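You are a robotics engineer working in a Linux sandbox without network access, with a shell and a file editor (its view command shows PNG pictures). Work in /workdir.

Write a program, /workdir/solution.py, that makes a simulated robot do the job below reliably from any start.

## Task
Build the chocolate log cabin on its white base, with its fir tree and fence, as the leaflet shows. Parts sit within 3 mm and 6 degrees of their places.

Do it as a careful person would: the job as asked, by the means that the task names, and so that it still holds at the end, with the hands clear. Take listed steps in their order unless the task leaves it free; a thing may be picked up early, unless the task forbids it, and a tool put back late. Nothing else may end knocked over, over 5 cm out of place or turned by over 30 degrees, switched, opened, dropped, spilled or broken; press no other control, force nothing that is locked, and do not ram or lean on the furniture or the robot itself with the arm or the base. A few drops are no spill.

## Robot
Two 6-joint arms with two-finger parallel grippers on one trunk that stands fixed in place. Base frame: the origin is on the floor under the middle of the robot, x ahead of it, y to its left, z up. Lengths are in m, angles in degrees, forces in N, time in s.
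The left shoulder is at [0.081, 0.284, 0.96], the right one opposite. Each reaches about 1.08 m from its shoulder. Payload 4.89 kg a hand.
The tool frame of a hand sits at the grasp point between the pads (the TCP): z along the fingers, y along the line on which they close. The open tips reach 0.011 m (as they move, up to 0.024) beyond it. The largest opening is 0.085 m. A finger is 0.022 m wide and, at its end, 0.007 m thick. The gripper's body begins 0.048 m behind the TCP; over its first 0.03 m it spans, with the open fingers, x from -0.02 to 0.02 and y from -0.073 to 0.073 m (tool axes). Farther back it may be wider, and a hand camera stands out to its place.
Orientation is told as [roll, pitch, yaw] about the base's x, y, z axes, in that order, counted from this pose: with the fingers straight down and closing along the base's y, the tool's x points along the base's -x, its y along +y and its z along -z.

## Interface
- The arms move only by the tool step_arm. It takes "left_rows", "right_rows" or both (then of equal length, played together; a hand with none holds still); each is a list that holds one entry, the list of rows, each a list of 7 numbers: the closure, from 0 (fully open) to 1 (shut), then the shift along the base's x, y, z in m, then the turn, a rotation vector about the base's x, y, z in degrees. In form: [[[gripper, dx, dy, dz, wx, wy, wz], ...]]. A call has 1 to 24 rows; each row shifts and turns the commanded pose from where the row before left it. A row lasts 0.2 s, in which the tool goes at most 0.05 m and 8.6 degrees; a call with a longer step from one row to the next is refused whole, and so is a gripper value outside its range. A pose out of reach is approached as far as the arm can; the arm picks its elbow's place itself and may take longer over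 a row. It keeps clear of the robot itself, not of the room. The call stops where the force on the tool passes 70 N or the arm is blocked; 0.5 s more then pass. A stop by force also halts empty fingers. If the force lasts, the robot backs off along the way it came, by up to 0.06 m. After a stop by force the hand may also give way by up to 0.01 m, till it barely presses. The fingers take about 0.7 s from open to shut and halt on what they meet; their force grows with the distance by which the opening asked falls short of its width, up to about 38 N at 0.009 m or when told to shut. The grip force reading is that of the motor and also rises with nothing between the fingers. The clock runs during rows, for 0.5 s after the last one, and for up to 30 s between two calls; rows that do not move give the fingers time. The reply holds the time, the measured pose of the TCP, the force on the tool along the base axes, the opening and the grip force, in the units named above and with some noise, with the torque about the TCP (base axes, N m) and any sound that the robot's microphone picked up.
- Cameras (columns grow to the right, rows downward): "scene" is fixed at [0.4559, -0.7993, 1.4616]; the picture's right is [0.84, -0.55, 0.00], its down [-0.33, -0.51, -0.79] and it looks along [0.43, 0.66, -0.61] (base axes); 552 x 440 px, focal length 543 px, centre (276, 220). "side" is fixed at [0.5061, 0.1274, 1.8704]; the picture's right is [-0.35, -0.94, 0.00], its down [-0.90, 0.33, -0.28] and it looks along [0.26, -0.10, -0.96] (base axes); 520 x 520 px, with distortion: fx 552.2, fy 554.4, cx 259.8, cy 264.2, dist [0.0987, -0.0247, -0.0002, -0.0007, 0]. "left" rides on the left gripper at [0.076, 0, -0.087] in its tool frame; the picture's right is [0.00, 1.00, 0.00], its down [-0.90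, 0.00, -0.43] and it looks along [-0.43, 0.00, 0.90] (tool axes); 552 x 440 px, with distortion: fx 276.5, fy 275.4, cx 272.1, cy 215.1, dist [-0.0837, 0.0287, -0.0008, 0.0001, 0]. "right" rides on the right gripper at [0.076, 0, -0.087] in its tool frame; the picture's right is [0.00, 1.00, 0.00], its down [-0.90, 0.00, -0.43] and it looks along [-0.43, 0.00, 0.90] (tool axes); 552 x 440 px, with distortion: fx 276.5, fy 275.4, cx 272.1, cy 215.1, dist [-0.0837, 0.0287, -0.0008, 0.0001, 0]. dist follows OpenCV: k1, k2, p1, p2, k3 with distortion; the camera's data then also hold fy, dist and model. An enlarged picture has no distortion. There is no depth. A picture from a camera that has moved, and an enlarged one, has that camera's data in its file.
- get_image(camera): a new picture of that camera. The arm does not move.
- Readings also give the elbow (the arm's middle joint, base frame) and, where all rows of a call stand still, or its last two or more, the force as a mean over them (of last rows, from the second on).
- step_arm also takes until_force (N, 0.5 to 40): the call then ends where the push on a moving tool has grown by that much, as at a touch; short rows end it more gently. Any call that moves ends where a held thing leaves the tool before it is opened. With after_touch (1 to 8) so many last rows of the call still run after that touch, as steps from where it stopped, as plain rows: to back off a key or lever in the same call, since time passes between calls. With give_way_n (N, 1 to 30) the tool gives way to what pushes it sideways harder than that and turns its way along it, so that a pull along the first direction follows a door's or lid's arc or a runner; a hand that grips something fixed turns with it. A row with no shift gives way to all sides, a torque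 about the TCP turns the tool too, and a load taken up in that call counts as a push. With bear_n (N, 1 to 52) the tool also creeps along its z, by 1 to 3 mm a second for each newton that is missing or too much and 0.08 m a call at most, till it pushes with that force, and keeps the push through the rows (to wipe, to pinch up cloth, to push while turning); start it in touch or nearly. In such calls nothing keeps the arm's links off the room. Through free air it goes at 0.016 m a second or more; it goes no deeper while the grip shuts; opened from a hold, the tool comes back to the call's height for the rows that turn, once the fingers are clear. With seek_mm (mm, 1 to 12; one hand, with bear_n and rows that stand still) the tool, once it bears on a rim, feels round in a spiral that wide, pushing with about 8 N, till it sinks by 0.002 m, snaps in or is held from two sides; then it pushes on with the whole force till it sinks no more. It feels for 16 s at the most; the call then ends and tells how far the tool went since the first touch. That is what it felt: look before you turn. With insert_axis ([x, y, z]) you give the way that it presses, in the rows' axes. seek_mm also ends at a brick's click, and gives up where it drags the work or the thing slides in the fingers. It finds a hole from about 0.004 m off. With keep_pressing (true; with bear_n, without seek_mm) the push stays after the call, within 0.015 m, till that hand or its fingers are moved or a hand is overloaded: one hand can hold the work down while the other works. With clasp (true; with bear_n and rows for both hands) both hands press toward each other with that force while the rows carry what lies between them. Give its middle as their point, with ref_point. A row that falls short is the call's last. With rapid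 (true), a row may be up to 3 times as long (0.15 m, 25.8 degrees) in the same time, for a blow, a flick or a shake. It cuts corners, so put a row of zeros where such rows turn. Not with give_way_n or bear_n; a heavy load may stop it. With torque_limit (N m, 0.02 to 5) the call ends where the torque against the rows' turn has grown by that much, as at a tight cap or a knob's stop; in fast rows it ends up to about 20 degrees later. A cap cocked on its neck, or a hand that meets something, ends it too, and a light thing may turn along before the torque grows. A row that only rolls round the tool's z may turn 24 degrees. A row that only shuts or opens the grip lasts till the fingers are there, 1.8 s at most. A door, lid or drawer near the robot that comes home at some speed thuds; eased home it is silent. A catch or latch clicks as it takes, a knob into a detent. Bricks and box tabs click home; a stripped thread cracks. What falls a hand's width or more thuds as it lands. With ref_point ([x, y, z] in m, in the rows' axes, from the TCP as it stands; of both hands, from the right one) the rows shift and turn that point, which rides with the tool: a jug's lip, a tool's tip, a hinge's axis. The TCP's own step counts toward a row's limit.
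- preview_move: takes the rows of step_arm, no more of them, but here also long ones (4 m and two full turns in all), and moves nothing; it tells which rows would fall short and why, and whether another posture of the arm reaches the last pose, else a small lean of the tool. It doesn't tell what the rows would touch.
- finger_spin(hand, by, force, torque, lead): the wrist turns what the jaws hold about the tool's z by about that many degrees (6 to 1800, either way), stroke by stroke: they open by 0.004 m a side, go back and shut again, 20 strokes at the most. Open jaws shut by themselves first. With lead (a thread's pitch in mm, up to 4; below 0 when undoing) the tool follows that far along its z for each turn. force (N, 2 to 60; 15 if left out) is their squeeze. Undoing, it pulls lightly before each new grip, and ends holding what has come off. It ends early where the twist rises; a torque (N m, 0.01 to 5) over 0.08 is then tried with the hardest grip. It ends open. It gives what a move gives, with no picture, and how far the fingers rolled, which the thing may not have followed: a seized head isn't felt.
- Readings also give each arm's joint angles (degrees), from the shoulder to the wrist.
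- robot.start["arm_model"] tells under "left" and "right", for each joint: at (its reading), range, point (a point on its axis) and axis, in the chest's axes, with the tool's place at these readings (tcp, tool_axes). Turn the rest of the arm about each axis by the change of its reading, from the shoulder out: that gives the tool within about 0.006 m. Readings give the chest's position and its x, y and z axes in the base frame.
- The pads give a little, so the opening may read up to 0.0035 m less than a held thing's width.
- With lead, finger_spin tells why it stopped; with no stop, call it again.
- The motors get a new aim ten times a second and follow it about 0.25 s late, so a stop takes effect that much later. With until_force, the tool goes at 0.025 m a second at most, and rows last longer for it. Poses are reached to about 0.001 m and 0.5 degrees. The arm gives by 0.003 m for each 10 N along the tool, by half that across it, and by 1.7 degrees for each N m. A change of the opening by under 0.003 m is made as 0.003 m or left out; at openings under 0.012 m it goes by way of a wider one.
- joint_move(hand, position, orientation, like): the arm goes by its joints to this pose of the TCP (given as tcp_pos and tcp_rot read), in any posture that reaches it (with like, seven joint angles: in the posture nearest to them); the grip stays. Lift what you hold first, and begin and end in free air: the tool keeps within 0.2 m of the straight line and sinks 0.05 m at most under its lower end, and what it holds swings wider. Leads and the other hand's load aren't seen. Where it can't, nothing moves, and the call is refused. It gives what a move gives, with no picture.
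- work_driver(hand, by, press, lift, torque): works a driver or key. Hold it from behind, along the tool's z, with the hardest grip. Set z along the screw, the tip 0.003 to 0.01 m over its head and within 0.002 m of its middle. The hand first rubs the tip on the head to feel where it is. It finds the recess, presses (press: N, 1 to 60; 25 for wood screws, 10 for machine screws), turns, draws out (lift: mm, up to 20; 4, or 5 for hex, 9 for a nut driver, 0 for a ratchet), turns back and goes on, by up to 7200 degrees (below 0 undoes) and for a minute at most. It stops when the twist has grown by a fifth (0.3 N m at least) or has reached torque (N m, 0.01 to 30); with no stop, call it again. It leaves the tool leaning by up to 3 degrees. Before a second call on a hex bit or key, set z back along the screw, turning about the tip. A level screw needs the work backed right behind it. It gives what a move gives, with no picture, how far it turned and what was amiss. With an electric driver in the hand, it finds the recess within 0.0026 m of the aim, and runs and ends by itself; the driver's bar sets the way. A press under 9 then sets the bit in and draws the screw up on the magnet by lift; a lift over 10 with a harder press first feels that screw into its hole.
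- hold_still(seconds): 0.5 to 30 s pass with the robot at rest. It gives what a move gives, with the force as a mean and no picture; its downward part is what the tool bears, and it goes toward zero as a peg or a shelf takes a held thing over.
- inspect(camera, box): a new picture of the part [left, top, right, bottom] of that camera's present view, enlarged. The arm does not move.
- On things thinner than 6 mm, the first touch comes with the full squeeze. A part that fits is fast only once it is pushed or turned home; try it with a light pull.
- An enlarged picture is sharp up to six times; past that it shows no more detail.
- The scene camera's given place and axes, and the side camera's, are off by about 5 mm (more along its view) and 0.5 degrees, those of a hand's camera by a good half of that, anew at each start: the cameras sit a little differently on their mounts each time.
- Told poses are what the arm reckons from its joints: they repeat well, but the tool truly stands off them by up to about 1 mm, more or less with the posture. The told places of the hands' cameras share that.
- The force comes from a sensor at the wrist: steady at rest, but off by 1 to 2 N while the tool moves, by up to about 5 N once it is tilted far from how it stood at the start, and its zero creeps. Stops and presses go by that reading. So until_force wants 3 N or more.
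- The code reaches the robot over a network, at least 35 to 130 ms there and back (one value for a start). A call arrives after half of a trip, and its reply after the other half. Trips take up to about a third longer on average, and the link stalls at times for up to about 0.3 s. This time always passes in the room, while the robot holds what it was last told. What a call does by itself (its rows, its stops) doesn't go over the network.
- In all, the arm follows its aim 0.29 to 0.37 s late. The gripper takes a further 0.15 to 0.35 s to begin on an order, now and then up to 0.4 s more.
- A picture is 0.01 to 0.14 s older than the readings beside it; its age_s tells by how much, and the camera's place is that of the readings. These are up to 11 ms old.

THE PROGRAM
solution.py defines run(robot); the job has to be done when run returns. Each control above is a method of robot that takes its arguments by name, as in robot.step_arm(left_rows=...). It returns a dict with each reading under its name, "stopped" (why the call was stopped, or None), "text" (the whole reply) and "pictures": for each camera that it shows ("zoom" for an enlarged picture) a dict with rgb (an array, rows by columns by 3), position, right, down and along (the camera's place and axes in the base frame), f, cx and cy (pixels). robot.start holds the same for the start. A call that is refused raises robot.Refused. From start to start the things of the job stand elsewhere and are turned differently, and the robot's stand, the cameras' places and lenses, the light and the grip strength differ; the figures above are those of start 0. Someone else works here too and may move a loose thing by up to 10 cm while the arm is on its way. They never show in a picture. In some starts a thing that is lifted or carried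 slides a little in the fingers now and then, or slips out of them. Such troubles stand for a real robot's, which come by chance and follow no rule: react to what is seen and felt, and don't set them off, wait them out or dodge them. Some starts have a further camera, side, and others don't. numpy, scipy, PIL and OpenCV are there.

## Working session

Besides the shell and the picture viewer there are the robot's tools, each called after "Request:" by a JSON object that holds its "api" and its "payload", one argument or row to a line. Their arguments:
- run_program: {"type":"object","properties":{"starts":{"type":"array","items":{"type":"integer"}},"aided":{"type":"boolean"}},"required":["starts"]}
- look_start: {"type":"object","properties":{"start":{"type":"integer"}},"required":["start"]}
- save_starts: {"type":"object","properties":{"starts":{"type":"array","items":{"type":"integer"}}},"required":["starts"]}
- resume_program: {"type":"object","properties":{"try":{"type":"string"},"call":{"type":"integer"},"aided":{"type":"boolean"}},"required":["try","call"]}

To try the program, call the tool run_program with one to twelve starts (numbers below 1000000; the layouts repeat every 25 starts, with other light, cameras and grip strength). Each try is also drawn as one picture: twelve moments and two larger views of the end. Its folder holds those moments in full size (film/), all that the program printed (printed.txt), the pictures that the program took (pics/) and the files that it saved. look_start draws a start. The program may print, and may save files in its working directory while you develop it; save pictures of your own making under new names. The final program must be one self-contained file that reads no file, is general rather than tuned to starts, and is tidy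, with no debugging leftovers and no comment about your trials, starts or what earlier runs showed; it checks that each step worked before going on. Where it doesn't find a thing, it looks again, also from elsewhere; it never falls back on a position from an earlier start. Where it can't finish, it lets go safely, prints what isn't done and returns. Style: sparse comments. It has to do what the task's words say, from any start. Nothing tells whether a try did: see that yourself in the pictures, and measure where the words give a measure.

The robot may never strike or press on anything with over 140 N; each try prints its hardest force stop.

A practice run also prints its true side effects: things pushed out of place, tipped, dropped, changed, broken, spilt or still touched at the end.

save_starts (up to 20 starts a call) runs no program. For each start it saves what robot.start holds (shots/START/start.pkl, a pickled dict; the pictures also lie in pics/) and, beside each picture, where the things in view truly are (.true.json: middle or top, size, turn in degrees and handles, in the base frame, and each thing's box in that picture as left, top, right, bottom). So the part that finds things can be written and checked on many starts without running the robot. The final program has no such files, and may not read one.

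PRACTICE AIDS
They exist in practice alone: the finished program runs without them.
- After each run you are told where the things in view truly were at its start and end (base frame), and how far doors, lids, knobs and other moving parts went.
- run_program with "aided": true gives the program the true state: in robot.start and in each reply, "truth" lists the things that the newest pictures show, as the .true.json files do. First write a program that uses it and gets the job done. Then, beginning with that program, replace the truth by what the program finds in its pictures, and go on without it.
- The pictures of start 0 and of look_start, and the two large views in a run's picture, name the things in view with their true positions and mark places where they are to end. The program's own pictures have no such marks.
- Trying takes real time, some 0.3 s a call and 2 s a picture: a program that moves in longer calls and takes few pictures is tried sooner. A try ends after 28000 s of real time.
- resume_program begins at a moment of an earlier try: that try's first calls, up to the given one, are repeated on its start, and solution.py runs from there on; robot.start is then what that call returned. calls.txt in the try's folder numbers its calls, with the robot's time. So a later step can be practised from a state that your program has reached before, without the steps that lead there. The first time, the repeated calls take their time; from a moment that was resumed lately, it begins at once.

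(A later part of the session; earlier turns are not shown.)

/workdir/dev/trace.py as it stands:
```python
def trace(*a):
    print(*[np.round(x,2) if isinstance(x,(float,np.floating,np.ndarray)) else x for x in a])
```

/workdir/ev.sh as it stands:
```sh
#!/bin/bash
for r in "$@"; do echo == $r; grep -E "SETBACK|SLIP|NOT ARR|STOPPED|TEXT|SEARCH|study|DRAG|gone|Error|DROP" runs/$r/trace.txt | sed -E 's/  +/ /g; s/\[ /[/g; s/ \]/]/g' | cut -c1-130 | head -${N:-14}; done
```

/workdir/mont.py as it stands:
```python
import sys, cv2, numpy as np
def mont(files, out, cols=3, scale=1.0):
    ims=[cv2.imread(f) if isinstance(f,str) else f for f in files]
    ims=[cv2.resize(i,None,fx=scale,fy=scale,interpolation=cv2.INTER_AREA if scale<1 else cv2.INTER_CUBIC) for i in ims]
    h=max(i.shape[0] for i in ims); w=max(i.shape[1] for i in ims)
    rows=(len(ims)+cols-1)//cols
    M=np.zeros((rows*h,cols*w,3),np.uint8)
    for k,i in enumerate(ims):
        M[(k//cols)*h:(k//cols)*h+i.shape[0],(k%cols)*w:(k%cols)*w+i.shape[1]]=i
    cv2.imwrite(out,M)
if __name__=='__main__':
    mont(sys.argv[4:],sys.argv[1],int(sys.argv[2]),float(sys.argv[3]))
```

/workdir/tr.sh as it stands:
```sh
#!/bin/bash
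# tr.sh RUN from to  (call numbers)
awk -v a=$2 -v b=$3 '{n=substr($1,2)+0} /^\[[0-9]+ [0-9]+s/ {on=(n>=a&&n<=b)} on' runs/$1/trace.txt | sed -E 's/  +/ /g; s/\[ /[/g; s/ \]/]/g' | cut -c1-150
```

```bash
cd /workdir && cat src/f_plan.py
```

```text
# ---------------------------------------------------------------- grasps and moves

PAD_WIDTH, PAD_LENGTH = 22.0, 37.0
PICK_GAP, RELEASE_GAP, SQUEEZE = 12.0, 8.0, 7.0
LEAST_ROOM, GOOD_ROOM = 1.3 * MM, 4 * MM
SKEWS = -55, -44, -33, -22, -11, 11, 22, 33, 44, 55


class Grasps:
    """Every way to pinch a kind of part: the TCP's pose on it, the width, the spot pinched and a cost."""

    def __init__(self, kind):
        found = []
        ticks = np.arange(-round(kind.radius / MM) - 8, kind.radius / MM + 8)
        for axes, width, on_corners in kind.grips:
            origin = shift(*kind.middle) @ axes
            sheet = dots(ticks, ticks, 0)[:, [0, 2, 1]]
            inside = [kind.distance(apply(origin @ at(y=side * y), sheet)) < 0.01 * MM
                      for y in (width / 2 - (2.5 if on_corners else 0.3), width / 2 + 0.7) for side in (-1, 1)]
            face, bulge = sheet[inside[0] & inside[1]], sheet[inside[2] | inside[3]]
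            for pitch in range(0, 360, 9):
                tool = turn("y", pitch) @ DOWN
                tips, spots, costs = self.patches(face @ tool[:3, ::2] / MM, bulge @ tool[:3, ::2] / MM, kind.radius / MM / 15)
                spots = apply(origin @ tool, np.insert(spots, 1, 0, axis=1) * MM)
                costs = costs + (np.linalg.norm((spots - kind.centre)[:, :2], axis=1) / (12 * MM)) ** 2 + 10 * on_corners
                for spin in (0, 180):
                    poses = np.tile(origin @ tool @ turn("z", spin), (len(tips), 1, 1))
                    poses[:, :3, 3] = apply(origin @ tool, np.insert(tips - [0, tip_reach(width)], 1, 0, axis=1) * MM)
                    found.append((poses, np.full(len(tips), float(width)), spots, costs, np.full(len(tips), len(found))))
        self.poses, self.widths, self.spots, self.costs, self.ways = map(np.concatenate, zip(*found))

    @staticmethod
    def patches(face, bulge, step):
        """Places of the pad's tip on a face (mm, across and along the finger), the patches' middles and costs."""
        across, along = np.arange(-15, 16) * step, np.arange(face[:, 1].min(), face[:, 1].max() + 16, 1.25)

        def covered(points, margin, weights=1.0):
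            wide = abs(points[:, 0] - across[:, None]) < PAD_WIDTH / 2 + margin
            long = abs(along[:, None] - PAD_LENGTH / 2 - points[:, 1]) < PAD_LENGTH / 2 + margin
            return ((wide * weights) @ long.T).ravel()

        area = covered(face, 0) + 1e-9
        tips = np.array(list(itertools.product(across, along)))
        spots = np.column_stack([covered(face, 0, w) / area for w in face.T])
        spread = np.sqrt(np.maximum(covered(face, 0, (face ** 2).sum(1)) / area - (spots ** 2).sum(1), 1e-3))
        aside, depth = abs(tips - spots).T
        costs = 40 / spread + 300 / area + 12 / (1 + np.clip(np.minimum(PAD_WIDTH / 2 - aside, depth), 0, None))
        keep = (area > 15) & (depth < 16) & (covered(bulge, 2) == 0)
        return tips[keep], spots[keep], costs[keep]


grasps_of = functools.cache(Grasps)


@dataclasses.dataclass
class Move:
    """One carry: a part, the grasp on it and where it goes.

    `skew` is how far the shutting fingers turn it, `early` how far above its goal they let go.
    """
    arm: Kinematics
    part: Thing
    grasp: int
    skew: float
    goal: np.ndarray
    cost: float
    early: float = 0.0


def pick_opening(width, skew):
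    return min((width + 36 * abs(np.sin(skew * DEG))) / np.cos(skew * DEG) + PICK_GAP, FULL_OPENING)


class Holds:
    """The grasps by which an arm can take a part from a pose, or leave it there."""

    def __init__(self, scene, arm, part, pose, taking, skew=0, early=0.0, among=None):
        self.scene, self.arm, self.part, self.taking, self.skew, self.early = scene, arm, part, taking, skew, early
        self.pose = raised(pose, early)
        self.grasps = grasps_of(part.kind)
        which = np.flatnonzero(self.grasps.poses[:, :3, 2] @ pose[2, :3] < -0.55) if among is None else among
        self.costs = np.full(len(self.grasps.costs), np.inf)
        floor = Thing(part.kind, pose).bottom
        lift = TRUNK * MM if taking else part.kind.entry - early
        self.costs[which] = (strain(arm, self.tools(which), lift, self.grasps.widths[which], floor)
                             + abs(skew) / 2 + early / (1.5 * MM))
        self.crowding = functools.cache(self.crowding)

    def tools(self, which):
        tools, spots = self.pose @ self.grasps.poses[which], apply(self.pose, self.grasps.spots[which])
        tools[..., :3, 3] -= spots
        tools = turn("z", self.skew) @ tools
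        tools[..., :3, 3] += spots
        return tools

    def crowding(self, k):
        """A cost for how near the hand comes to things on its way down and up; infinite if it is too near."""
        scene, arm, kind, T, width = self.scene, self.arm, self.part.kind, self.tools(k), self.grasps.widths[k]
        opening = pick_opening(width, self.skew) if self.taking else width + RELEASE_GAP
        itself, others = Thing(kind, self.pose), scene.things(self.part)
        spot = apply(self.pose, self.grasps.spots[k])

        def distances():
            yield scene.room(arm, T, opening, GOOD_ROOM, self.part, [itself])
            yield scene.room(arm, T, width, GOOD_ROOM, self.part)
            for share in np.linspace(0, 1, abs(self.skew) // 8 + 1)[1:]:
                yield Thing(kind, swivel(self.pose, spot, share * self.skew)).clearance(others, GOOD_ROOM)
            for height in 0.012, 0.025, 0.045, 0.07, 0.1:
                above = arm.drawn_in(raised(T, height))
                yield scene.room(arm, above, opening, GOOD_ROOM, self.part, [itself])
                if gap(above, raised(T, height))[0] > MM / 2:
                    yield Thing(kind, above @ inv(self.grasps.poses[k])).clearance(others, GOOD_ROOM)

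        room = GOOD_ROOM
        for distance in distances():
            room = min(room, distance)
            if room < LEAST_ROOM:
                return np.inf
        return 0.6 * ((GOOD_ROOM - room) / MM) ** 2

    def sifted(self, costs):
        """The grasps by rising cost, less those that plainly put a finger into something."""
        order, middle = ranked(costs), apply(self.pose, self.part.kind.middle)
        near = [t for t in self.scene.things(self.part) if np.linalg.norm(t.middle - middle) < t.kind.radius + 0.08]
        for first in range(0, len(order), 500):
            which = order[first:first + 500]
            tools = self.tools(which)
            points = np.array([finger_points(width) for width in self.grasps.widths[which]])
            for kind, pose in near:
                local = inv(pose) @ tools
                local = points @ local[:, :3, :3].transpose(0, 2, 1) + local[:, None, :3, 3]
                hits = ((local > kind.low - MM) & (local < kind.high + MM)).all(2)
                hits[hits] = kind.distance(local[hits]) < MM
                which, tools, points = (column[~hits.any(1)] for column in (which, tools, points))
            yield from which

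    def assorted(self):
        """The best grasp that has room for each way of turning the hand, and their costs."""
        costs, chosen = self.costs + self.grasps.costs, []
        for way in np.unique(self.grasps.ways[costs < np.inf]):
            tried = itertools.islice(self.sifted(np.where(self.grasps.ways == way, costs, np.inf)), 150)
            chosen += itertools.islice((k for k in tried if self.crowding(k) < np.inf), 1)
        return [(costs[k] + self.crowding(k), k) for k in chosen]


@functools.cache
def finger_points(width):
    a, t = width / 2 + RELEASE_GAP / 2, tip_reach(width)
    half = (box((-11, -4, 4, 11), [width / 2], [t]) + box((-11, 11), [a + 7], (t, t - 12, t - 24))
            + box((-14, 0, 14), [a + 31], [t - 44]) + box((-14, 14), [a + 7], [t - 38]))
    return np.vstack([half, np.multiply(half, [1, -1, 1])]) * MM


def strain(arm, tools, lift, widths, floor):
    """A cost for poses of the TCP: infinite where the arm can't lift a part from there or a finger passes below it."""
    spare = np.minimum(arm.spare_reach(tools), arm.spare_reach(raised(tools, lift + 8 * MM))) / MM
    sideways, rolled, down = np.moveaxis(tools[..., 2, :3], -1, 0)
    sag = 4 + (PAD_WIDTH / 2 - 4) * abs(sideways) + ((widths + PICK_GAP) / 2 + 7) * abs(rolled) - (tip_reach(widths) - 4) * down
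    tilt = np.arccos(np.clip(-down, -1, 1)) / DEG
    cost = (tilt / 25) ** 2 + 40 * abs(rolled) + 12 / np.maximum(spare, 1)
    return np.where((spare > 3) & (tilt < 57) & (tools[..., 2, 3] - sag * MM > floor + LEAST_ROOM), cost, np.inf)


def ranked(costs):
    finite = np.flatnonzero(costs < np.inf)
    return finite[np.argsort(costs[finite])]


def best_move(takes, leaves):
    """The cheapest carry from one of the first holds to one of the second, or None."""
    best, bound = None, np.inf
    pairs = [(t.grasps.costs + t.costs + l.costs, t, l) for t in takes for l in leaves if t.arm is l.arm]
    for costs, take, leave in sorted(pairs, key=lambda pair: pair[0].min()):
        for k in itertools.islice(leave.sifted(np.where(costs < bound, costs, np.inf)), 2500):
            if costs[k] > bound - 0.3:
                break
            cost = costs[k] + leave.crowding(k)
            if cost < bound and cost + take.crowding(k) < bound:
                bound = cost + take.crowding(k)
                best = Move(take.arm, take.part, k, take.skew, raised(leave.pose, -leave.early), bound, leave.early)
    return best


def bare_spots(scene, part):
    """Spots of the table where a part could wait, with costs."""
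    spots = np.array(box(*(np.arange(*ends, 0.025) for ends in zip(*WORK_AREA)), [scene.table]))
    room = np.min([kind.distance(apply(inv(T), spots + 5 * MM * UP)) for kind, T in scene.things(part)], axis=0)
    room = np.minimum(room, scene.inland(spots) + 0.01)
    return spots[room > 0.028], 0.25 / np.minimum(room[room > 0.028], 0.09)


def props(scene, kind):
    """Poses in which a fixture keeps a part of this kind from falling over."""
    if kind in IN_RACK and RACK in scene.fixtures:
        return [scene.fixtures[RACK].pose @ IN_RACK[kind]]
    return [scene.base.pose @ T for T in PROPPED if kind is GABLE]


def steady_rests(part):
    """The ways a part may be left on the table: as it lies, upright, or on its end."""
    kind = part.kind
    return [rest for rest in kind.rests
            if abs(rest[2, :3] @ part.pose[2, :3]) > 0.97 and (kind not in IN_RACK or lean(rest) > 80)
            or kind not in IN_RACK and max(rest[2, 2], abs(rest[2, 0])) > 0.99]


def best_detour(scene, firsts, seconds):
    """The carry by one of the first grasps to the resting place that best suits one of the second ones.

    Both are lists of (cost, holds, grasp).
    """
    part = firsts[0][1].part
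    kind, grasps = part.kind, grasps_of(part.kind)
    spots, costs = bare_spots(scene, part)
    symmetries = kind.symmetries if lean(part.pose) > 10 or part.pose[2, 2] < 0 else kind.symmetries[:1]
    turns = [turn("z", yaw) @ rest @ S for rest in steady_rests(part) for S in symmetries for yaw in range(0, 360, 20)]
    propped = [T @ S for T in props(scene, kind) for S in kind.symmetries]
    poses = np.array(propped + [shift(*spot) @ T for spot in spots for T in turns]).reshape(-1, 4, 4)
    costs = np.r_[np.full(len(propped), 3), np.repeat(costs, len(turns))] + 11 * (1 - abs(poses[:, 2, 2]))
    legs = [np.array([cost + strain(holds.arm, poses @ grasps.poses[k], TRUNK * MM, grasps.widths[k], scene.table)
                      for cost, holds, k in options]) for options in (firsts, seconds)]
    costs += legs[0].min(0) / 2 + legs[1].min(0)
    for n in ranked(costs)[:3000]:
        waiting = Thing(kind, poses[n])
        others = scene.things(part, scene.base, scene.fixtures.get(RACK)) if n < len(propped) else scene.things(part)
        if waiting.clearance(others, 0.02) < 0.016 or scene.inland(waiting.bounds(0)).min() < -0.01:
            continue
        found = [next(((holds, k) for _, holds, k in (options[j] for j in ranked(leg[:, n])[:4])
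                       if Holds(scene, holds.arm, part, poses[n], True, among=[k]).crowding(k) < np.inf), None)
                 for options, leg in zip((firsts, seconds), legs)]
        if all(found):
            return Move(found[0][0].arm, part, found[0][1], found[0][0].skew, poses[n], costs[n])
    return None


def options(holds, count):
    """The cheapest grasps of the holds, no two alike."""
    best = {}
    for option in sorted(((cost, h, k) for h in holds for cost, k in h.assorted()), key=lambda option: option[0]):
        _, h, k = option
        best.setdefault((h.arm, h.part, h.grasps.ways[k]), option)
    return list(best.values())[:count]


def carry_toward(scene, arms, parts, goals, detour_cost, glide=0.0):
    """The first of one or two carries that bring one of the parts to one of the goals, or None."""
    kind = parts[0].kind
    leaves = [Holds(scene, arm, parts[0], goal @ S, False, early=early)
              for arm in arms for goal in goals for S in kind.symmetries for early in {0, glide / 2, glide}]
    takes = [Holds(scene, arm, part, part.pose, True) for arm in arms for part in parts]
    direct = best_move(takes, leaves)
    if direct and direct.cost < grasps_of(kind).costs.min() + detour_cost:
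        return direct
    seconds = options(leaves, 30 if all(lean(part.pose) < 10 for part in parts) else 150)
    if not seconds or direct and direct.cost < seconds[0][0] + detour_cost:
        return direct
    takes += [Holds(scene, t.arm, t.part, t.pose, True, skew) for t in takes for skew in SKEWS
              if t.part.clearance(scene.things(t.part), 3 * MM) > 2 * MM]
    firsts = options(sorted(takes, key=lambda t: (t.costs + t.grasps.costs).min())[:8], 30)
    for part in dict.fromkeys(take.part for _, take, _ in firsts):
        detour = best_detour(scene, [first for first in firsts if first[1].part is part], seconds)
        if detour:
            return detour
    return direct


def into_the_open(scene, arms, parts):
    """The first carry that brings one of the parts, upright, to a roomy spot between the arms; or None."""
    kind, (spots, costs) = parts[0].kind, bare_spots(scene, None)
    waiting = (Thing(kind, shift(*spots[n]) @ turn("z", yaw) @ kind.rests[0])
               for n in ranked(costs + 8 * np.linalg.norm(spots - [0.6, 0, TABLE], axis=1)) for yaw in range(0, 180, 45))
    goals = (t.pose for t in waiting if t.clearance(scene.things(), 0.02) > 0.016 and t.clearance([scene.base], 1) > 0.055)
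    return carry_toward(scene, arms, parts, list(itertools.islice(goals, 4)), 99)


def plan(scene, arms, parts, place, detour_cost):
    """The next carry that brings one of the parts toward the place, if need be by righting it first; or None."""
    kind = parts[0].kind
    move = carry_toward(scene, arms, parts, [place], detour_cost, kind.glide)
    fallen = [part for part in parts if lean(part.pose) > 10 or part.pose[2, 2] < 0]
    if not move and fallen and kind not in IN_RACK:
        move = into_the_open(scene, arms, fallen)
    if not move and fallen:
        move = carry_toward(scene, arms, fallen, props(scene, kind)[::2], 99)
    return move


def can_finish(scene, arms, way):
    """Whether, with the base shifted this way, each place is in reach of an arm that could bring its part there."""
    future = Scene()
    future.table, future.ground = scene.table, scene.ground
    future.fixtures = {**scene.fixtures, BASE: Thing(BASE, shift(*way) @ scene.base.pose)}
    for step, (kind, _) in enumerate(STEPS):
        part = Thing(kind, future.place(step))
        bearers = [nearest_arm(arms, T[:3, 3]) for T in props(scene, kind) if kind in IN_RACK] or arms
        leaves = (Holds(future, arm, part, part.pose @ S, False, early=kind.glide)
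                  for arm in bearers for S in kind.symmetries)
        if not any(best_move([holds], [holds]) for holds in leaves):
            return False
        future.built[step] = part
    return True


def ways_nearer(scene, arms, fixture, lengths):
    """Shifts of a fixture toward the arm that works at the rack, each with the parts that would have to make way."""
    toward = nearest_arm(arms, scene.fixtures.get(RACK, fixture).middle).shoulder - fixture.middle
    others = [t for t in scene.things(fixture) if t.clearance([fixture], 0.01) > MM]
    for length, yaw in itertools.product(lengths, (0, -20, 20, -40, 40)):
        way = turn("z", heading(toward) + yaw)[:3, 0] * length
        stages = [Thing(fixture.kind, shift(*way * k / 4) @ fixture.pose) for k in range(1, 5)]
        blockers = [t for t in others if t.clearance(stages, 0.01) < 6 * MM]
        if all(t in scene.loose and t.kind not in IN_RACK for t in blockers):
            yield way, blockers


def nearest_arm(arms, spot):
    return min(arms, key=lambda arm: np.linalg.norm(spot - arm.shoulder))
```

```bash
cd /workdir && N=16 ./ev.sh 014_start17 014_start1 014_start2 014_start0; grep -h MEASURE runs/014_start17/trace.txt | sed -E 's/  +/ /g; s/\[ /[/g; s/ \]/]/g' | cut -c1-150 | head -20; cat dev/util.py sh.py
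```

```text
== 014_start17
[257 440s p79] SETBACK [806.31 -165.4 807.04]
[371 645s p108] SETBACK [722.57 -132.49 838.99]
[384 673s p113] gone roof 0.4 [785.15 -433.32 772.81]
[384 673s p113] SEARCH ['roof']
[491 880s p141] SETBACK [746.98 -192.29 759.44]
[503 902s p146] gone upper tree half 0.47 [982.2 -492.04 783.4]
[503 902s p146] gone roof 0.37 [785.31 -433.32 772.3]
[503 902s p146] SEARCH ['roof', 'upper tree half']
[552 991s p163] SLIPPED [931.9 -386. 806.34] 22.8 0.2
[552 991s p163] SETBACK [931.9 -386. 806.34]
[564 1013s p168] SEARCH ['door']
[586 1046s p178] SETBACK [786.87 -175.65 760.23]
[596 1067s p183] gone roof 0.31 [785.39 -433.21 772.44]
[596 1067s p183] SEARCH ['door', 'roof']
[618 1097s p193] SETBACK [786.85 -175.51 759.93]
[628 1121s p198] gone roof 0.31 [785.29 -433.37 772.8]
== 014_start1
[79 150s p31] STOPPED stopped in row 1 (right hand): the held thing left the tool; the commanded pose is now the measured one
[79 150s p31] SLIPPED [818.34 -87.22 809.98] 10.0 0.0
[79 150s p31] SETBACK [818.34 -87.22 809.98]
[91 171s p36] gone upper tree half 0.13 [918.98 -337.72 780.26]
[102 201s p38] STOPPED stopped in row 8 (left hand): the held thing left the tool; the commanded pose is now the measured one
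[103 202s p38] SLIPPED [758.22 121.36 813.53] 10.4 0.0
[103 202s p38] SETBACK [758.22 121.36 813.53]
[115 223s p43] gone door 0.44 [850.39 -241.9 772.93]
[115 223s p43] SEARCH ['door']
[143 286s p56] study long log [61.52 58.61 52.76 55.34 57.66 58.21] [733.26 153.46 748.98] [0.01 -0.13 0.99]
[356 619s p111] SETBACK [733.62 153.51 748.86]
[369 646s p116] gone long log 0.0 [733.62 153.51 748.86]
[375 664s p119] study long log [67.52 55.42 59.52 58.4 55.18 59.49] [656.61 107.14 749.3] [-0.01 0.01 -1.]
[489 872s p150] study roof [65.23 63.26] [707.02 -306.11 772.15] [0. -0. 1.]
[503 903s p153] SLIPPED [740.86 -99.12 851.89] 19.2 20.0
[503 903s p153] SETBACK [740.86 -99.12 851.89]
== 014_start2
[356 601s p100] STOPPED stopped in row 4 (left hand): the held thing left the tool; the commanded pose is now the measured one
[357 603s p100] SLIPPED [905.54 401.89 881.98] 5.2 0.1
[357 603s p100] SETBACK [905.54 401.89 881.98]
[375 638s p108] study gable [74.5] [871.62 395.67 747.66] [-0. 1. -0.08]
[470 825s p129] study gable [17.81] [765.3 -151.67 791.45] [-1. -0. -0.01]
[470 825s p129] SETBACK [767.29 -151.79 792.05]
[487 858s p137] study gable [67.21] [763.42 -162.3 778.55] [0.86 -0. -0.52]
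[564 1023s p153] study gable [2.65] [766.69 -151.78 790.02] [1. 0.02 0.01]
[564 1023s p153] SETBACK [766.91 -152.43 791.02]
[581 1056s p161] study gable [63.21] [768.09 -193.08 758.93] [0.53 0. -0.85]
[584 1068s p162] SETBACK [768.09 -193.08 758.93]
[600 1108s p168] SETBACK [768.57 -192.79 758.37]
[616 1148s p174] SETBACK [768.35 -193.5 758.26]
[632 1188s p180] SETBACK [768.13 -193.18 758.92]
[648 1228s p186] SETBACK [768.2 -193.08 758.81]
[664 1267s p192] SETBACK [767.96 -192.93 758.77]
== 014_start0
[221 388s p69] SETBACK [911.07 230.47 748.65]
[233 408s p74] gone short log -0.01 [911.07 230.47 748.65]
[458 835s p120] STOPPED stopped in row 15 (left hand): the held thing left the tool; the commanded pose is now the measured one
[458 835s p120] TEXT heard: thud
[459 836s p120] SLIPPED [746.21 96.8 897.87] 4.8 0.1
[459 836s p120] SETBACK [746.21 96.8 897.87]
[477 872s p128] study gable [72.53] [797.91 71.14 748.01] [-0. 1. -0.06]
[647 1162s p156] SETBACK [750.37 -27.65 792.83]
[668 1210s p164] study gable [71.37] [801.25 73.17 748.07] [0. 1. -0.07]
[821 1468s p191] STOPPED stopped in row 5 (left hand): the held thing left the tool; the commanded pose is now the measured one
[821 1468s p191] NOT ARRIVED True [-144.6 182.2 25.1 -31.27 -3.63 -0.18] [1.4 0.9 -0.4]
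[825 1474s p191] SLIPPED [748.94 -41.21 836.94] 38.7 0.1
[825 1474s p191] SETBACK [748.94 -41.21 836.94]
[845 1519s p199] study gable [71.75] [906.15 126.91 748.3] [-0. 1. -0.07]
[1009 1800s p227] SETBACK [749.97 -27.64 792.34]
[1029 1844s p235] study gable [72.52] [906.38 127.36 748.39] [0.01 1. -0.08]
[76 148s p31] MEASURE 0.4 287 [-0.53 -0.35 -1.] 0.29 290 [-0. -0.1 -0.28 -0.06 0.11 0.33]
[102 192s p38] MEASURE 0.37 292 [-1.23 -0.17 -0.79] 0.3 289 [0.17 -0.08 -0.51 -0.1 -0.16 0.29]
[130 240s p45] MEASURE 0.32 285 [0.93 0.13 1.34] 0.24 222 [-0.12 0.02 0.28 0.05 0.36 -0.09]
[158 292s p52] MEASURE 0.4 294 [-1.07 -0.18 -1.01] 0.29 223 [0.43 -0.06 -1.53 -0.05 -0.07 0.06]
[321 562s p96] MEASURE 0.39 291 [-0.78 -0.19 -0.71] 0.29 289 [0.25 -0.06 -0.37 -0.21 0.03 0.14]
[347 606s p103] MEASURE 0.33 264 [0.11 -0. 1.87] 0.32 258 [1.53 0.07 2.65 0.03 0.7 -0.19]
[359 628s p105] MEASURE 0.29 270 [0.41 0.04 0.72] 0.29 272 [0.15 0.08 6.99 -0.29 -0.61 -0.17]
[422 739s p127] MEASURE 0.25 259 [0.37 0.29 0.36] 0.4 279 [0.55 0.13 0.53 -0.48 0.16 -0.05]
[434 765s p129] MEASURE 0.26 260 [0.19 0.3 0.39] 0.43 278 [1.25 0.11 2.62 -0.33 -1.59 -0.14]
[464 822s p136] MEASURE 0.4 302 [-0.56 -0.19 -0.84] 0.47 35 [2.57 -0.01 -0.31 0.01 -5.76 -0.03]
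[470 837s p138] MEASURE 0.4 299 [-0.58 -0.09 -0.54] 0.47 35 [0.3 -0. 0.04 0. -0.77 -0.01]
[482 862s p140] MEASURE 0.41 300 [-1.1 -0.15 -1.09] 0.44 40 [-2.13 -0. -0.15 0.01 6.98 -0.01]
[540 963s p160] MEASURE 0.4 302 [-0.77 -0.18 -1.08] 0.49 37 [2.51 -0. -0.17 -0. -5.43 -0.03]
[546 979s p162] MEASURE 0.39 300 [-0.88 -0.19 -1.27] 0.48 36 [0.3 -0. 0.1 -0. -0.89 -0.01]
import pickle,sys,glob
sys.path.insert(0,'/workdir')
for _f in sorted(glob.glob('/workdir/src/*.py')): exec(compile(open(_f).read(),_f,'exec'))
from mont import mont
exec(open("/workdir/dev/trace.py").read())
np.set_printoptions(precision=2,suppress=True,linewidth=200)
def overlay(view,things,k=1,others=()):
    im=cv2.resize(view.rgb[...,::-1].copy(),None,fx=k,fy=k,interpolation=cv2.INTER_CUBIC)
    for shape,T in things:
        e=Edges(view,shape,T,1e-3,others)
        if not e.count: continue
        t=e.match(T,.25e-3)[1]
        for p,w in zip(e.pixels,t):
            cv2.circle(im,tuple((((p+.5)*k-.5)*8).round().astype(int)),8,(0,255,0) if w>.25 else (255,0,255),-1,cv2.LINE_AA,3)
    return im
def ortho(view,T,xr,yr,res=8,grid=5,gain=1):
    "plane z=0 of T; x right, y up; mm"
    xs=np.arange(xr[0],xr[1],1/res); ys=np.arange(yr[1],yr[0],-1/res)
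    X,Y=np.meshgrid(xs,ys); P=apply(T,np.stack([X,Y,0*X],-1)*MM); uv=view.project(P).astype(np.float32)
    im=cv2.remap(view.rgb[...,::-1].copy(),uv[...,0],uv[...,1],cv2.INTER_CUBIC)
    im=(255*(im/255.)**(1/gain)).astype(np.uint8)
    if grid:
        for x in range(int(np.ceil(xr[0]/grid))*grid,int(xr[1]),grid):
            for y in range(int(np.ceil(yr[0]/grid))*grid,int(yr[1]),grid):
                cv2.drawMarker(im,(round((x-xr[0])*res),round((yr[1]-y)*res)),(255,255,0),cv2.MARKER_CROSS,7 if x%(2*grid)==0 and y%(2*grid)==0 else 2)
            if x%(2*grid)==0: cv2.putText(im,str(x),(round((x-xr[0])*res)-10,12),0,.4,(255,0,0))
        for y in range(int(np.ceil(yr[0]/grid/2))*grid*2,int(yr[1]),2*grid): cv2.putText(im,str(y),(0,round((yr[1]-y)*res)+4),0,.4,(255,0,0))
    return im
from scipy.spatial import cKDTree
def parfit(build,par,views,poses,fixed=(),reaches=(3,3,2,2,1.2,1.2,.8,.6,.6,.6),slack=(20,20,20,20,20,20),psig=2.,shared=False,verbose=True):
    par=dict(par); names=[k for k in par if k not in fixed]; poses=list(poses); g0=list(poses); p0=dict(par)
    prior=np.diag(1/(np.array(slack)*np.repeat([MM,DEG],3))**2)
    for reach in reaches:
        S=build(**par); D=[]
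        for k in names:
            S2=build(**{**par,k:par[k]+.01}); d,i=cKDTree(S2.points).query(S.points)
            D.append(np.where(d[:,None]<5e-5,(S2.points[i]-S.points)/.01,0))
        D=np.array(D); tree=cKDTree(S.points); n=len(names); N=n+6*(1 if shared else len(views))
        H=np.zeros((N,N)); b=np.zeros(N); H[:n,:n]=np.eye(n)/psig**2; b[:n]=[-(par[k]-p0[k])/psig**2 for k in names]; sc=[]
        for vi,(v,T) in enumerate(zip(views,poses)):
            o=n+(0 if shared else 6*vi)
            if not shared or vi==0: H[o:o+6,o:o+6]+=prior; b[o:o+6]-=prior@twist(inv(g0[vi])@T)
            e=Edges(v,S,T,reach*MM)
            if not e.count: continue
            miss,tr,sg=e.match(T,reach*MM*.4); Jp=e.jacobian(T); idx=tree.query(e.points)[1]
            J=np.zeros((e.count,N)); J[:,o:o+6]=Jp; J[:,:n]=(D[:,idx]*Jp[None,:,:3]).sum(2).T
            W=J.T*(tr/sg**2); H+=W@J; b+=W@miss; sc.append(tr.mean())
        x=np.linalg.solve(H,b)
        for i,k in enumerate(names): par[k]+=x[i]
        for vi in range(len(views)):
            o=n+(0 if shared else 6*vi); poses[vi]=poses[vi]@motion(x[o:o+6])
    sd=np.sqrt(np.diag(np.linalg.inv(H)))
    if verbose: print(', '.join(f'{k}={par[k]:.2f}({sd[i]:.2f})' for i,k in enumerate(names)),'score',np.round(sc,2))
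    return par,poses
def octagon(w=18,f=7.46,h=None,cut=None):
    h=h or w
    return mirrored([(f/2,h/2),(w/2,h/2-(w-f)/2),(w/2,-h/2+(w-f)/2),(f/2,-h/2)])
def logsolids(L,c,nw,nd,w=18,f=7.46,ch=0):
    a=w/2; k=f/2; z=a-nd
    y=a-(z-k) if z>k else a
    core=mirrored([(y,z),(a,min(k,z)),(a,-min(k,z)),(y,-z)])
    o=octagon(w,f)
    return [bar(core,span(0,L)),bar(o,(-L/2,-c-nw/2)),bar(o,(-c+nw/2,c-nw/2)),bar(o,(c+nw/2,L/2))]
def placed(solids,T):
    return [apply(T,np.array(s)*MM)/MM for s in solids]
SIX=np.repeat([MM,DEG],3)
def base0():
    s=[box(span(0,260),span(0,180),(0,8)),box(span(0,232),span(0,152),(1,24))]
    for x in (-77,13): s+=placed(logsolids(102.4,32,20.8,5),shift(x*MM,16*MM,30*MM)@turn('z',90))
    return Shape(s,rim(span(-32,31.6),span(-31,9.6),24)+rim(span(76,31.6),span(34,9.6),24)+rim(span(42,11.6),span(-52,9.6),24)+rim(span(90,11.6),span(-52,9.6),24))
def handeye(views,fits,B,verbose=True):
    obs=[]
    for v,f in zip(views,fits):
        C=np.linalg.inv(f.info)+np.diag((np.array([.3,.3,.3,.05,.05,.05])*SIX)**2)
        obs.append((v.told,inv(v.pose)@f.pose,np.linalg.cholesky(np.linalg.inv(C)).T))
    def res(x,raw=False):
        X=motion(x[:6]*SIX); Bx=B@motion(x[6:]*SIX)
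        if raw: return np.array([twist(inv(Bx)@t@X@o)/SIX for t,o,W in obs])
        return np.concatenate([W@twist(inv(Bx)@t@X@o) for t,o,W in obs]+[x[:6]/[3,3,3,.4,.4,.4],x[6:]/[30,30,1,.05,.05,10]])
    r=least_squares(res,np.zeros(12)); x=r.x
    if verbose: print('mount',x[:6],'base',x[6:],'sd',np.sqrt(np.diag(np.linalg.inv(r.jac.T@r.jac)))); print(res(x,True))
    return motion(x[:6]*SIX),B@motion(x[6:]*SIX)
def toolof(p,h):
    q,R=p['left' if h=='left' else 'right_pose']; return frame(R,q)
def other(h): return 'left' if h=='right' else 'right'
KINDS={k.name:k for k,_ in leaflet_steps()}; KINDS.update(base=BASE,rack=RACK,leaflet=LEAFLET)
def loadrun(d):
    out=[]
    for p in pickle.load(open(glob.glob(f'/workdir/runs/{d}/pics.pkl')[0],'rb')):
        p['rgb']=cv2.imdecode(p['rgb'],1); v=View(p,p['mount'],[(gripper_shape(round(p['opening']))[1],p['tool'])]); v.p=p; out.append(v)
    return out
def scene_at(v):
    S=Scene(); S.table=v.p['table']
    for n,T,b in v.p['things']:
        if n not in KINDS: continue
        t=Thing(KINDS[n],T)
        if isinstance(t.kind,Kind):
            if b: B=[T for n,T,b in v.p['things'] if n=='base'][0]; S.built[min(range(18),key=lambda i:gap(B@STEPS[i][1],T)[0]+(STEPS[i][0] is not t.kind))]=t
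            else: S.loose.append(t)
        else: S.fixtures[t.kind]=t
    return S
def bgr(v): return v.rgb[...,::-1].copy()
from dev.util import *
# sh.py RUN i j k ... : pictures with the believed things drawn in
ims=[]
for a in sys.argv[1:]:
    if '_' in a: V=loadrun(a); continue
    raw=a.endswith('r'); dk=a.endswith('d'); v=V[int(a.rstrip('rd'))]; S=scene_at(v); th=[t for t in S.things() if t.kind is not LEAFLET]
    if v.p['load']: th.append(Thing(KINDS[v.p['load'][0]],v.p['tool']@v.p['load'][1]))
    im=bgr(v) if not dk else cv2.cvtColor((v.darkness*v.free()*255).astype(np.uint8),8)
    if not raw and not dk:
        for t in th:
            e=Edges(v,*t,1e-3,[o for o in th if o is not t])
            if e.count:
                for p,w in zip(e.pixels,e.match(t.pose,.25e-3)[1]): cv2.circle(im,tuple((p*8).round().astype(int)),8,(0,255,0) if w>.25 else (255,0,255),-1,cv2.LINE_AA,3)
    cv2.putText(im,a,(4,20),0,.7,(0,255,255),2); ims.append(cv2.resize(im,(552,440)))
mont(ims,'tmp/a.png',min(3,len(ims)),1)
```

```bash
cd /workdir && ./tr.sh 014_start17 236 262; echo ...; ./tr.sh 014_start17 335 372 | grep -v fixture; echo ...;  ./tr.sh 014_start17 405 492 | grep -v fixture
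```

```text
[238 412s p74] refit 0.68 [0.64 0.47 -0.07 -0.03 0.24 0.01]
[239 415s p74] down [-0.25 0.24 0.38 -0.09 -0.3 0.26] [1.4 0.3 -0.4]
[240 415s p75] refit 0.54 [0.51 -0.06 0.36 0.14 0.06 -0.02]
[243 419s p75] shut -0.2 25.2 [1.4 0.5 -0.3] [0.12 0. 0.32 0. 0.24 0.]
[247 429s p76] load [0.56 0.22] [-0.04 -0.08 0.28] [2.69 0.15 3.88] 17.6 25.5
[248 429s p77] fixture 0.68 342 [-0.3 -0.04 0.09 -0.02 -0.01 -0.07]
[252 434s p77] above [-0.13 0.02 10.92 -0.16 0.46 -0.12] [-0.1 -0.6 -0.5]
[253 436s p77] touch [0.16 -0.03 -0.38 0.24 -0.24 -0.03] [-0.7 -1. 1.7]
[257 440s p79] fixture 0.69 628 [0.15 0.15 -0.13 -0.03 -0.04 0.08]
[257 440s p79] sits 7 [0.54 0.56 0.58 0.2] 1 269 [2.08 0.21 0.56 -0.56 -0.4 -0.05]
[257 440s p79] SETBACK [806.31 -165.4 807.04]
...
[335 587s p100] down [0.19 0.1 -0.36 0.11 -0.19 0.16] [-0.1 0.4 -0.3]
[336 587s p101] refit 0.64 [0.43 0.03 0.05 0.27 -0.03 0.]
[341 593s p101] shut 0.15 24.5 [-0.3 0.2 0.5] [0.39 0. -0.31 -0. -0.46 -0.]
[344 599s p102] load [0.29 0.53] [1.91 0.38 -0.19] [0.59 0.08 5.] 12.0 24.0
[347 606s p103] MEASURE 0.33 264 [0.11 -0. 1.87] 0.32 258 [1.53 0.07 2.65 0.03 0.7 -0.19]
[354 619s p104] above [-0.07 0.4 11.45 0.07 -0.04 0.12] [0. 0.1 -0.9]
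[355 620s p104] touch [-0.25 0.08 5.35 -0.03 0.06 0.12] [-0.4 1.1 1.]
[359 628s p105] MEASURE 0.29 270 [0.41 0.04 0.72] 0.29 272 [0.15 0.08 6.99 -0.29 -0.61 -0.17]
[366 640s p106] above [0.25 0.6 10.58 -0.05 0.05 0.11] [0. 0.1 -0.7]
[367 642s p106] touch [0.57 -0.27 -1.72 -0.05 -0.05 0.11] [-0.7 0.1 1.3]
[371 645s p108] sits 10 [0.44 0.47 0.68 0.31] 1 217 [1.18 -0.53 -1.06 -0.16 -0.08 -0.14]
[371 645s p108] SETBACK [722.57 -132.49 838.99]
...
[407 703s p123] found roof 0.66 [785.31 -433.32 772.3] -100.93 [-0. -0.01 1.]
[407 703s p123] MOVE gable left 14.65 0 0.0 [1035.1 290.17 763.17] to [804.89 -165.4 824.54] [0. 0. 1.] 45.0 11.85
[411 714s p124] refit 0.68 [0.62 0.69 0.15 0.22 -0.15 0.42]
[412 718s p124] down [-0.37 0.05 0.27 -0.16 0.29 0.03] [0.4 0.6 -0.5]
[413 718s p125] refit 0.58 [0.1 0.02 0.35 -0.09 -0.01 -0.12]
[415 721s p125] shut 0.15 24.8 [0.4 0.5 -0.5] [-0.13 -0. 0.39 -0. 0.2 0.]
[419 731s p126] load [0.29 0.49] [0.2 0.05 -0.13] [2.03 -0.21 2.79] 12.0 25.1
[422 739s p127] MEASURE 0.25 259 [0.37 0.29 0.36] 0.4 279 [0.55 0.13 0.53 -0.48 0.16 -0.05]
[429 754s p128] above [-0. 0.29 11.29 0.31 0.06 0.08] [-0.3 -0.6 0.1]
[430 756s p128] touch [-0.21 0.11 7.28 0.31 0.16 -0.02] [0.1 -1. 0.]
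[434 765s p129] MEASURE 0.26 260 [0.19 0.3 0.39] 0.43 278 [1.25 0.11 2.62 -0.33 -1.59 -0.14]
[441 780s p130] above [0.2 0.31 11.31 0.22 -0.13 0.42] [-0.4 -1.1 0.3]
[442 782s p130] touch [-0.09 -0.1 -1.54 -0.21 0.17 -0.09] [-1. -0.6 3.7]
[447 786s p132] sits 11 [0.36 0.51 0.82 0.57] 1 157 [0.53 0.58 -1.37 -0.97 0.32 -0.15]
[447 786s p132] MOVE door right 18.92 0 0.0 [931.97 -385.49 772.87] to [746.98 -192.29 759.44] [0. 0. 1.] 18.0 30.0
[451 798s p133] refit 0.75 [0.15 1.02 0. 0.17 -0.05 -0.57]
[452 802s p133] down [-0.13 0.4 0.07 0.08 0.28 -0.12] [-0.6 0. 1.]
[453 802s p134] refit 0.8 [0.28 0.18 0.35 -0.01 0. 1.68]
[458 808s p134] shut -0.4 28.5 [0.2 0. 0.5] [0.06 -0. -0.15 0. -0.13 -0.]
[461 814s p135] load [0.52 0.29] [-0.35 -0.1 0.06] [0.74 0.05 3.91] 29.6 28.4
[464 822s p136] MEASURE 0.4 302 [-0.56 -0.19 -0.84] 0.47 35 [2.57 -0.01 -0.31 0.01 -5.76 -0.03]
[467 830s p137] load [0.36 0.22] [0.01 0.23 -0.88] [5.42 0.3 25.34] 29.6 28.8
[470 837s p138] MEASURE 0.4 299 [-0.58 -0.09 -0.54] 0.47 35 [0.3 -0. 0.04 0. -0.77 -0.01]
[477 851s p139] above [-0.75 -0.12 15.61 -0.1 0.08 -0.02] [-0.5 0. 0.]
[478 853s p139] touch [-0.33 0.09 10.27 0.3 -0.32 -0.1] [0.6 -0.1 1.2]
[482 862s p140] MEASURE 0.41 300 [-1.1 -0.15 -1.09] 0.44 40 [-2.13 -0. -0.15 0.01 6.98 -0.01]
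[488 874s p141] above [0.02 -0.13 15.57 0.12 0.06 -0.12] [0.1 -0.3 1.3]
[489 876s p141] touch [0.18 -0.15 1.01 -0.18 -0.32 -0.05] [0.9 0.1 1.8]
[491 880s p141] SETBACK [746.98 -192.29 759.44]
```

```bash
cd /workdir && python sh.py 014_start17 96 103 105 127 129 136
```

```text
(no output)
```

View /workdir/tmp/a.png

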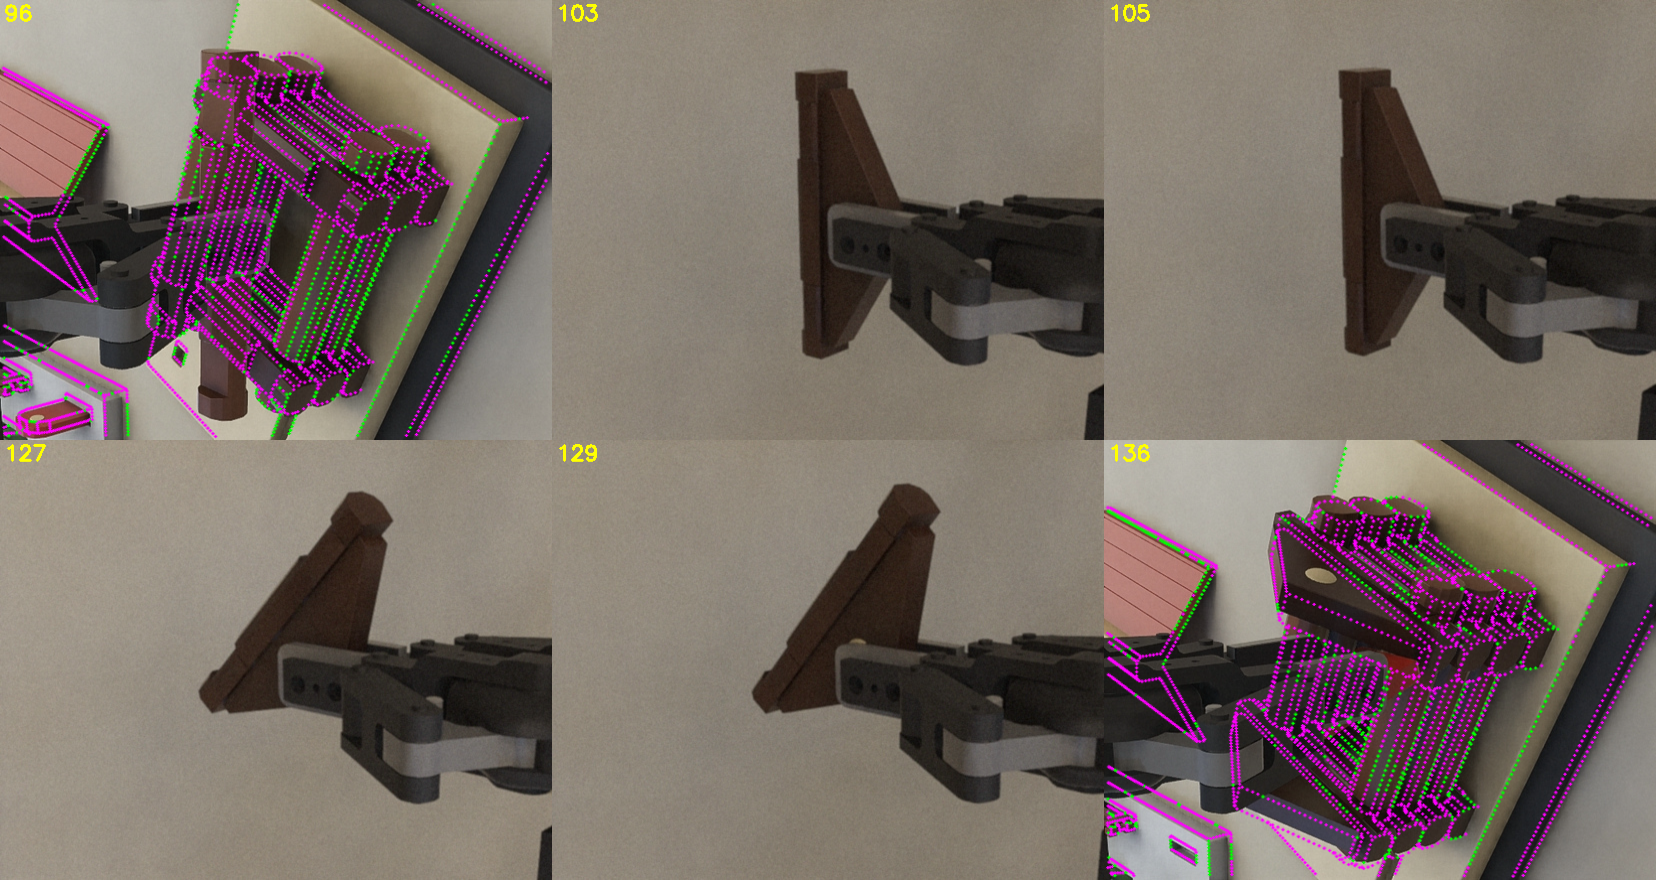

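```bash
cd /workdir && ./tr.sh 014_start17 489 553 | cut -c1-120; echo; ./tr.sh 014_start1 470 530| grep -v fixture | cut -c1-130
```

```text
[489 876s p141] touch [0.18 -0.15 1.01 -0.18 -0.32 -0.05] [0.9 0.1 1.8]
[491 880s p141] SETBACK [746.98 -192.29 759.44]
[503 902s p146] fixture 0.62 3952 [-0.9 -0.99 -1.03 0.07 0.02 0.]
[503 902s p146] fixture 0.47 563 [-0.19 -0.27 -1.11 0.04 -0.06 0.06]
[503 902s p146] gone upper tree half 0.47 [982.2 -492.04 783.4]
[503 902s p146] gone roof 0.37 [785.31 -433.32 772.3]
[503 902s p146] SEARCH ['roof', 'upper tree half']
[526 934s p156] fixture 0.62 2760 [-0.08 0.29 0.51 -0.04 0.16 -0.04]
[526 934s p156] fixture 0.44 1243 [0.34 0.01 0.4 0.5 -0.48 -0.18]
[526 934s p156] found upper tree half 0.61 [982.28 -492.28 783.02] -90.31 [-0. 0. 1.]
[526 934s p156] found roof 0.66 [785.3 -433.16 772.59] -100.94 [-0. -0.01 1.]
[526 934s p156] MOVE door right 18.91 0 0.0 [931.12 -385.49 772.56] to [745.81 -192.56 758.93] [0. 0. 1.] 18.0 30.0
[529 941s p157] refit 0.75 [0.27 0.64 0.38 0.16 -0.08 -0.54]
[530 944s p157] down [-0.53 -0.05 -0.13 0.28 0.04 -0.05] [-0.5 -0.8 0.9]
[531 944s p158] refit 0.8 [0.04 0.41 0.14 -0.02 -0.01 1.64]
[534 949s p158] shut -0.4 28.8 [0.7 0.3 1.3] [-0.05 0. -0.34 0. 0.01 -0.]
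[537 955s p159] load [0.52 0.25] [-0.24 -0.13 0.22] [7.28 0.03 21.81] 29.6 28.3
[540 963s p160] MEASURE 0.4 302 [-0.77 -0.18 -1.08] 0.49 37 [2.51 -0. -0.17 -0. -5.43 -0.03]
[543 971s p161] load [0.41 0.26] [0.34 0.27 -1.64] [4.52 0.06 28.83] 29.6 29.0
[546 979s p162] MEASURE 0.39 300 [-0.88 -0.19 -1.27] 0.48 36 [0.3 -0. 0.1 -0. -0.89 -0.01]
[549 987s p163] fixture 0.55 343 [-0.08 -0.11 0.71 0. -0.03 0.22]
[552 991s p163] SLIPPED [931.9 -386. 806.34] 22.8 0.2
[552 991s p163] SETBACK [931.9 -386. 806.34]

[476 852s p145] above [-0.15 -0.09 9.66 0.24 0. -0.17] [-0.2 0.6 -0.7]
[477 854s p145] touch [0.23 -0.43 0.37 -0.16 0.01 -0.07] [-2.6 -0.1 6.4]
[482 858s p147] sits 12 [0.51 0.53 0.88 0.13] 1 130 [0.22 -0.94 0.1 -0.91 0.13 -0.52]
[489 872s p150] study roof [65.23 63.26] [707.02 -306.11 772.15] [0. -0. 1.]
[489 872s p150] MOVE roof right 8.87 0 0.0 [707.02 -306.11 772.15] to [822.97 -56.04 824.87] [0. 0. 1.] 0.0 16.0
[492 879s p151] refit 0.7 [-0.36 -0.03 -0.18 -0.04 0.08 -0.]
[493 882s p151] down [0.1 0. 0.08 0.14 0.35 -0.21] [0.1 0.1 0.2]
[494 882s p152] refit 0.66 [-0.33 0.01 0.01 -0.03 0.05 0.02]
[496 885s p152] shut 0.0 16.6 [0.2 0. 1.5] [0.38 0. -0.01 0. 0.3 0.]
[500 894s p153] load [0.52 0.51] [0.14 0.08 1.1] [0.06 0.08 1.51] 16.0 16.3
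[503 903s p153] SLIPPED [740.86 -99.12 851.89] 19.2 20.0
[503 903s p153] SETBACK [740.86 -99.12 851.89]
[506 910s p153] TEXT heard: thud, thud, thud
[515 923s p158] SEARCH ['roof']
```

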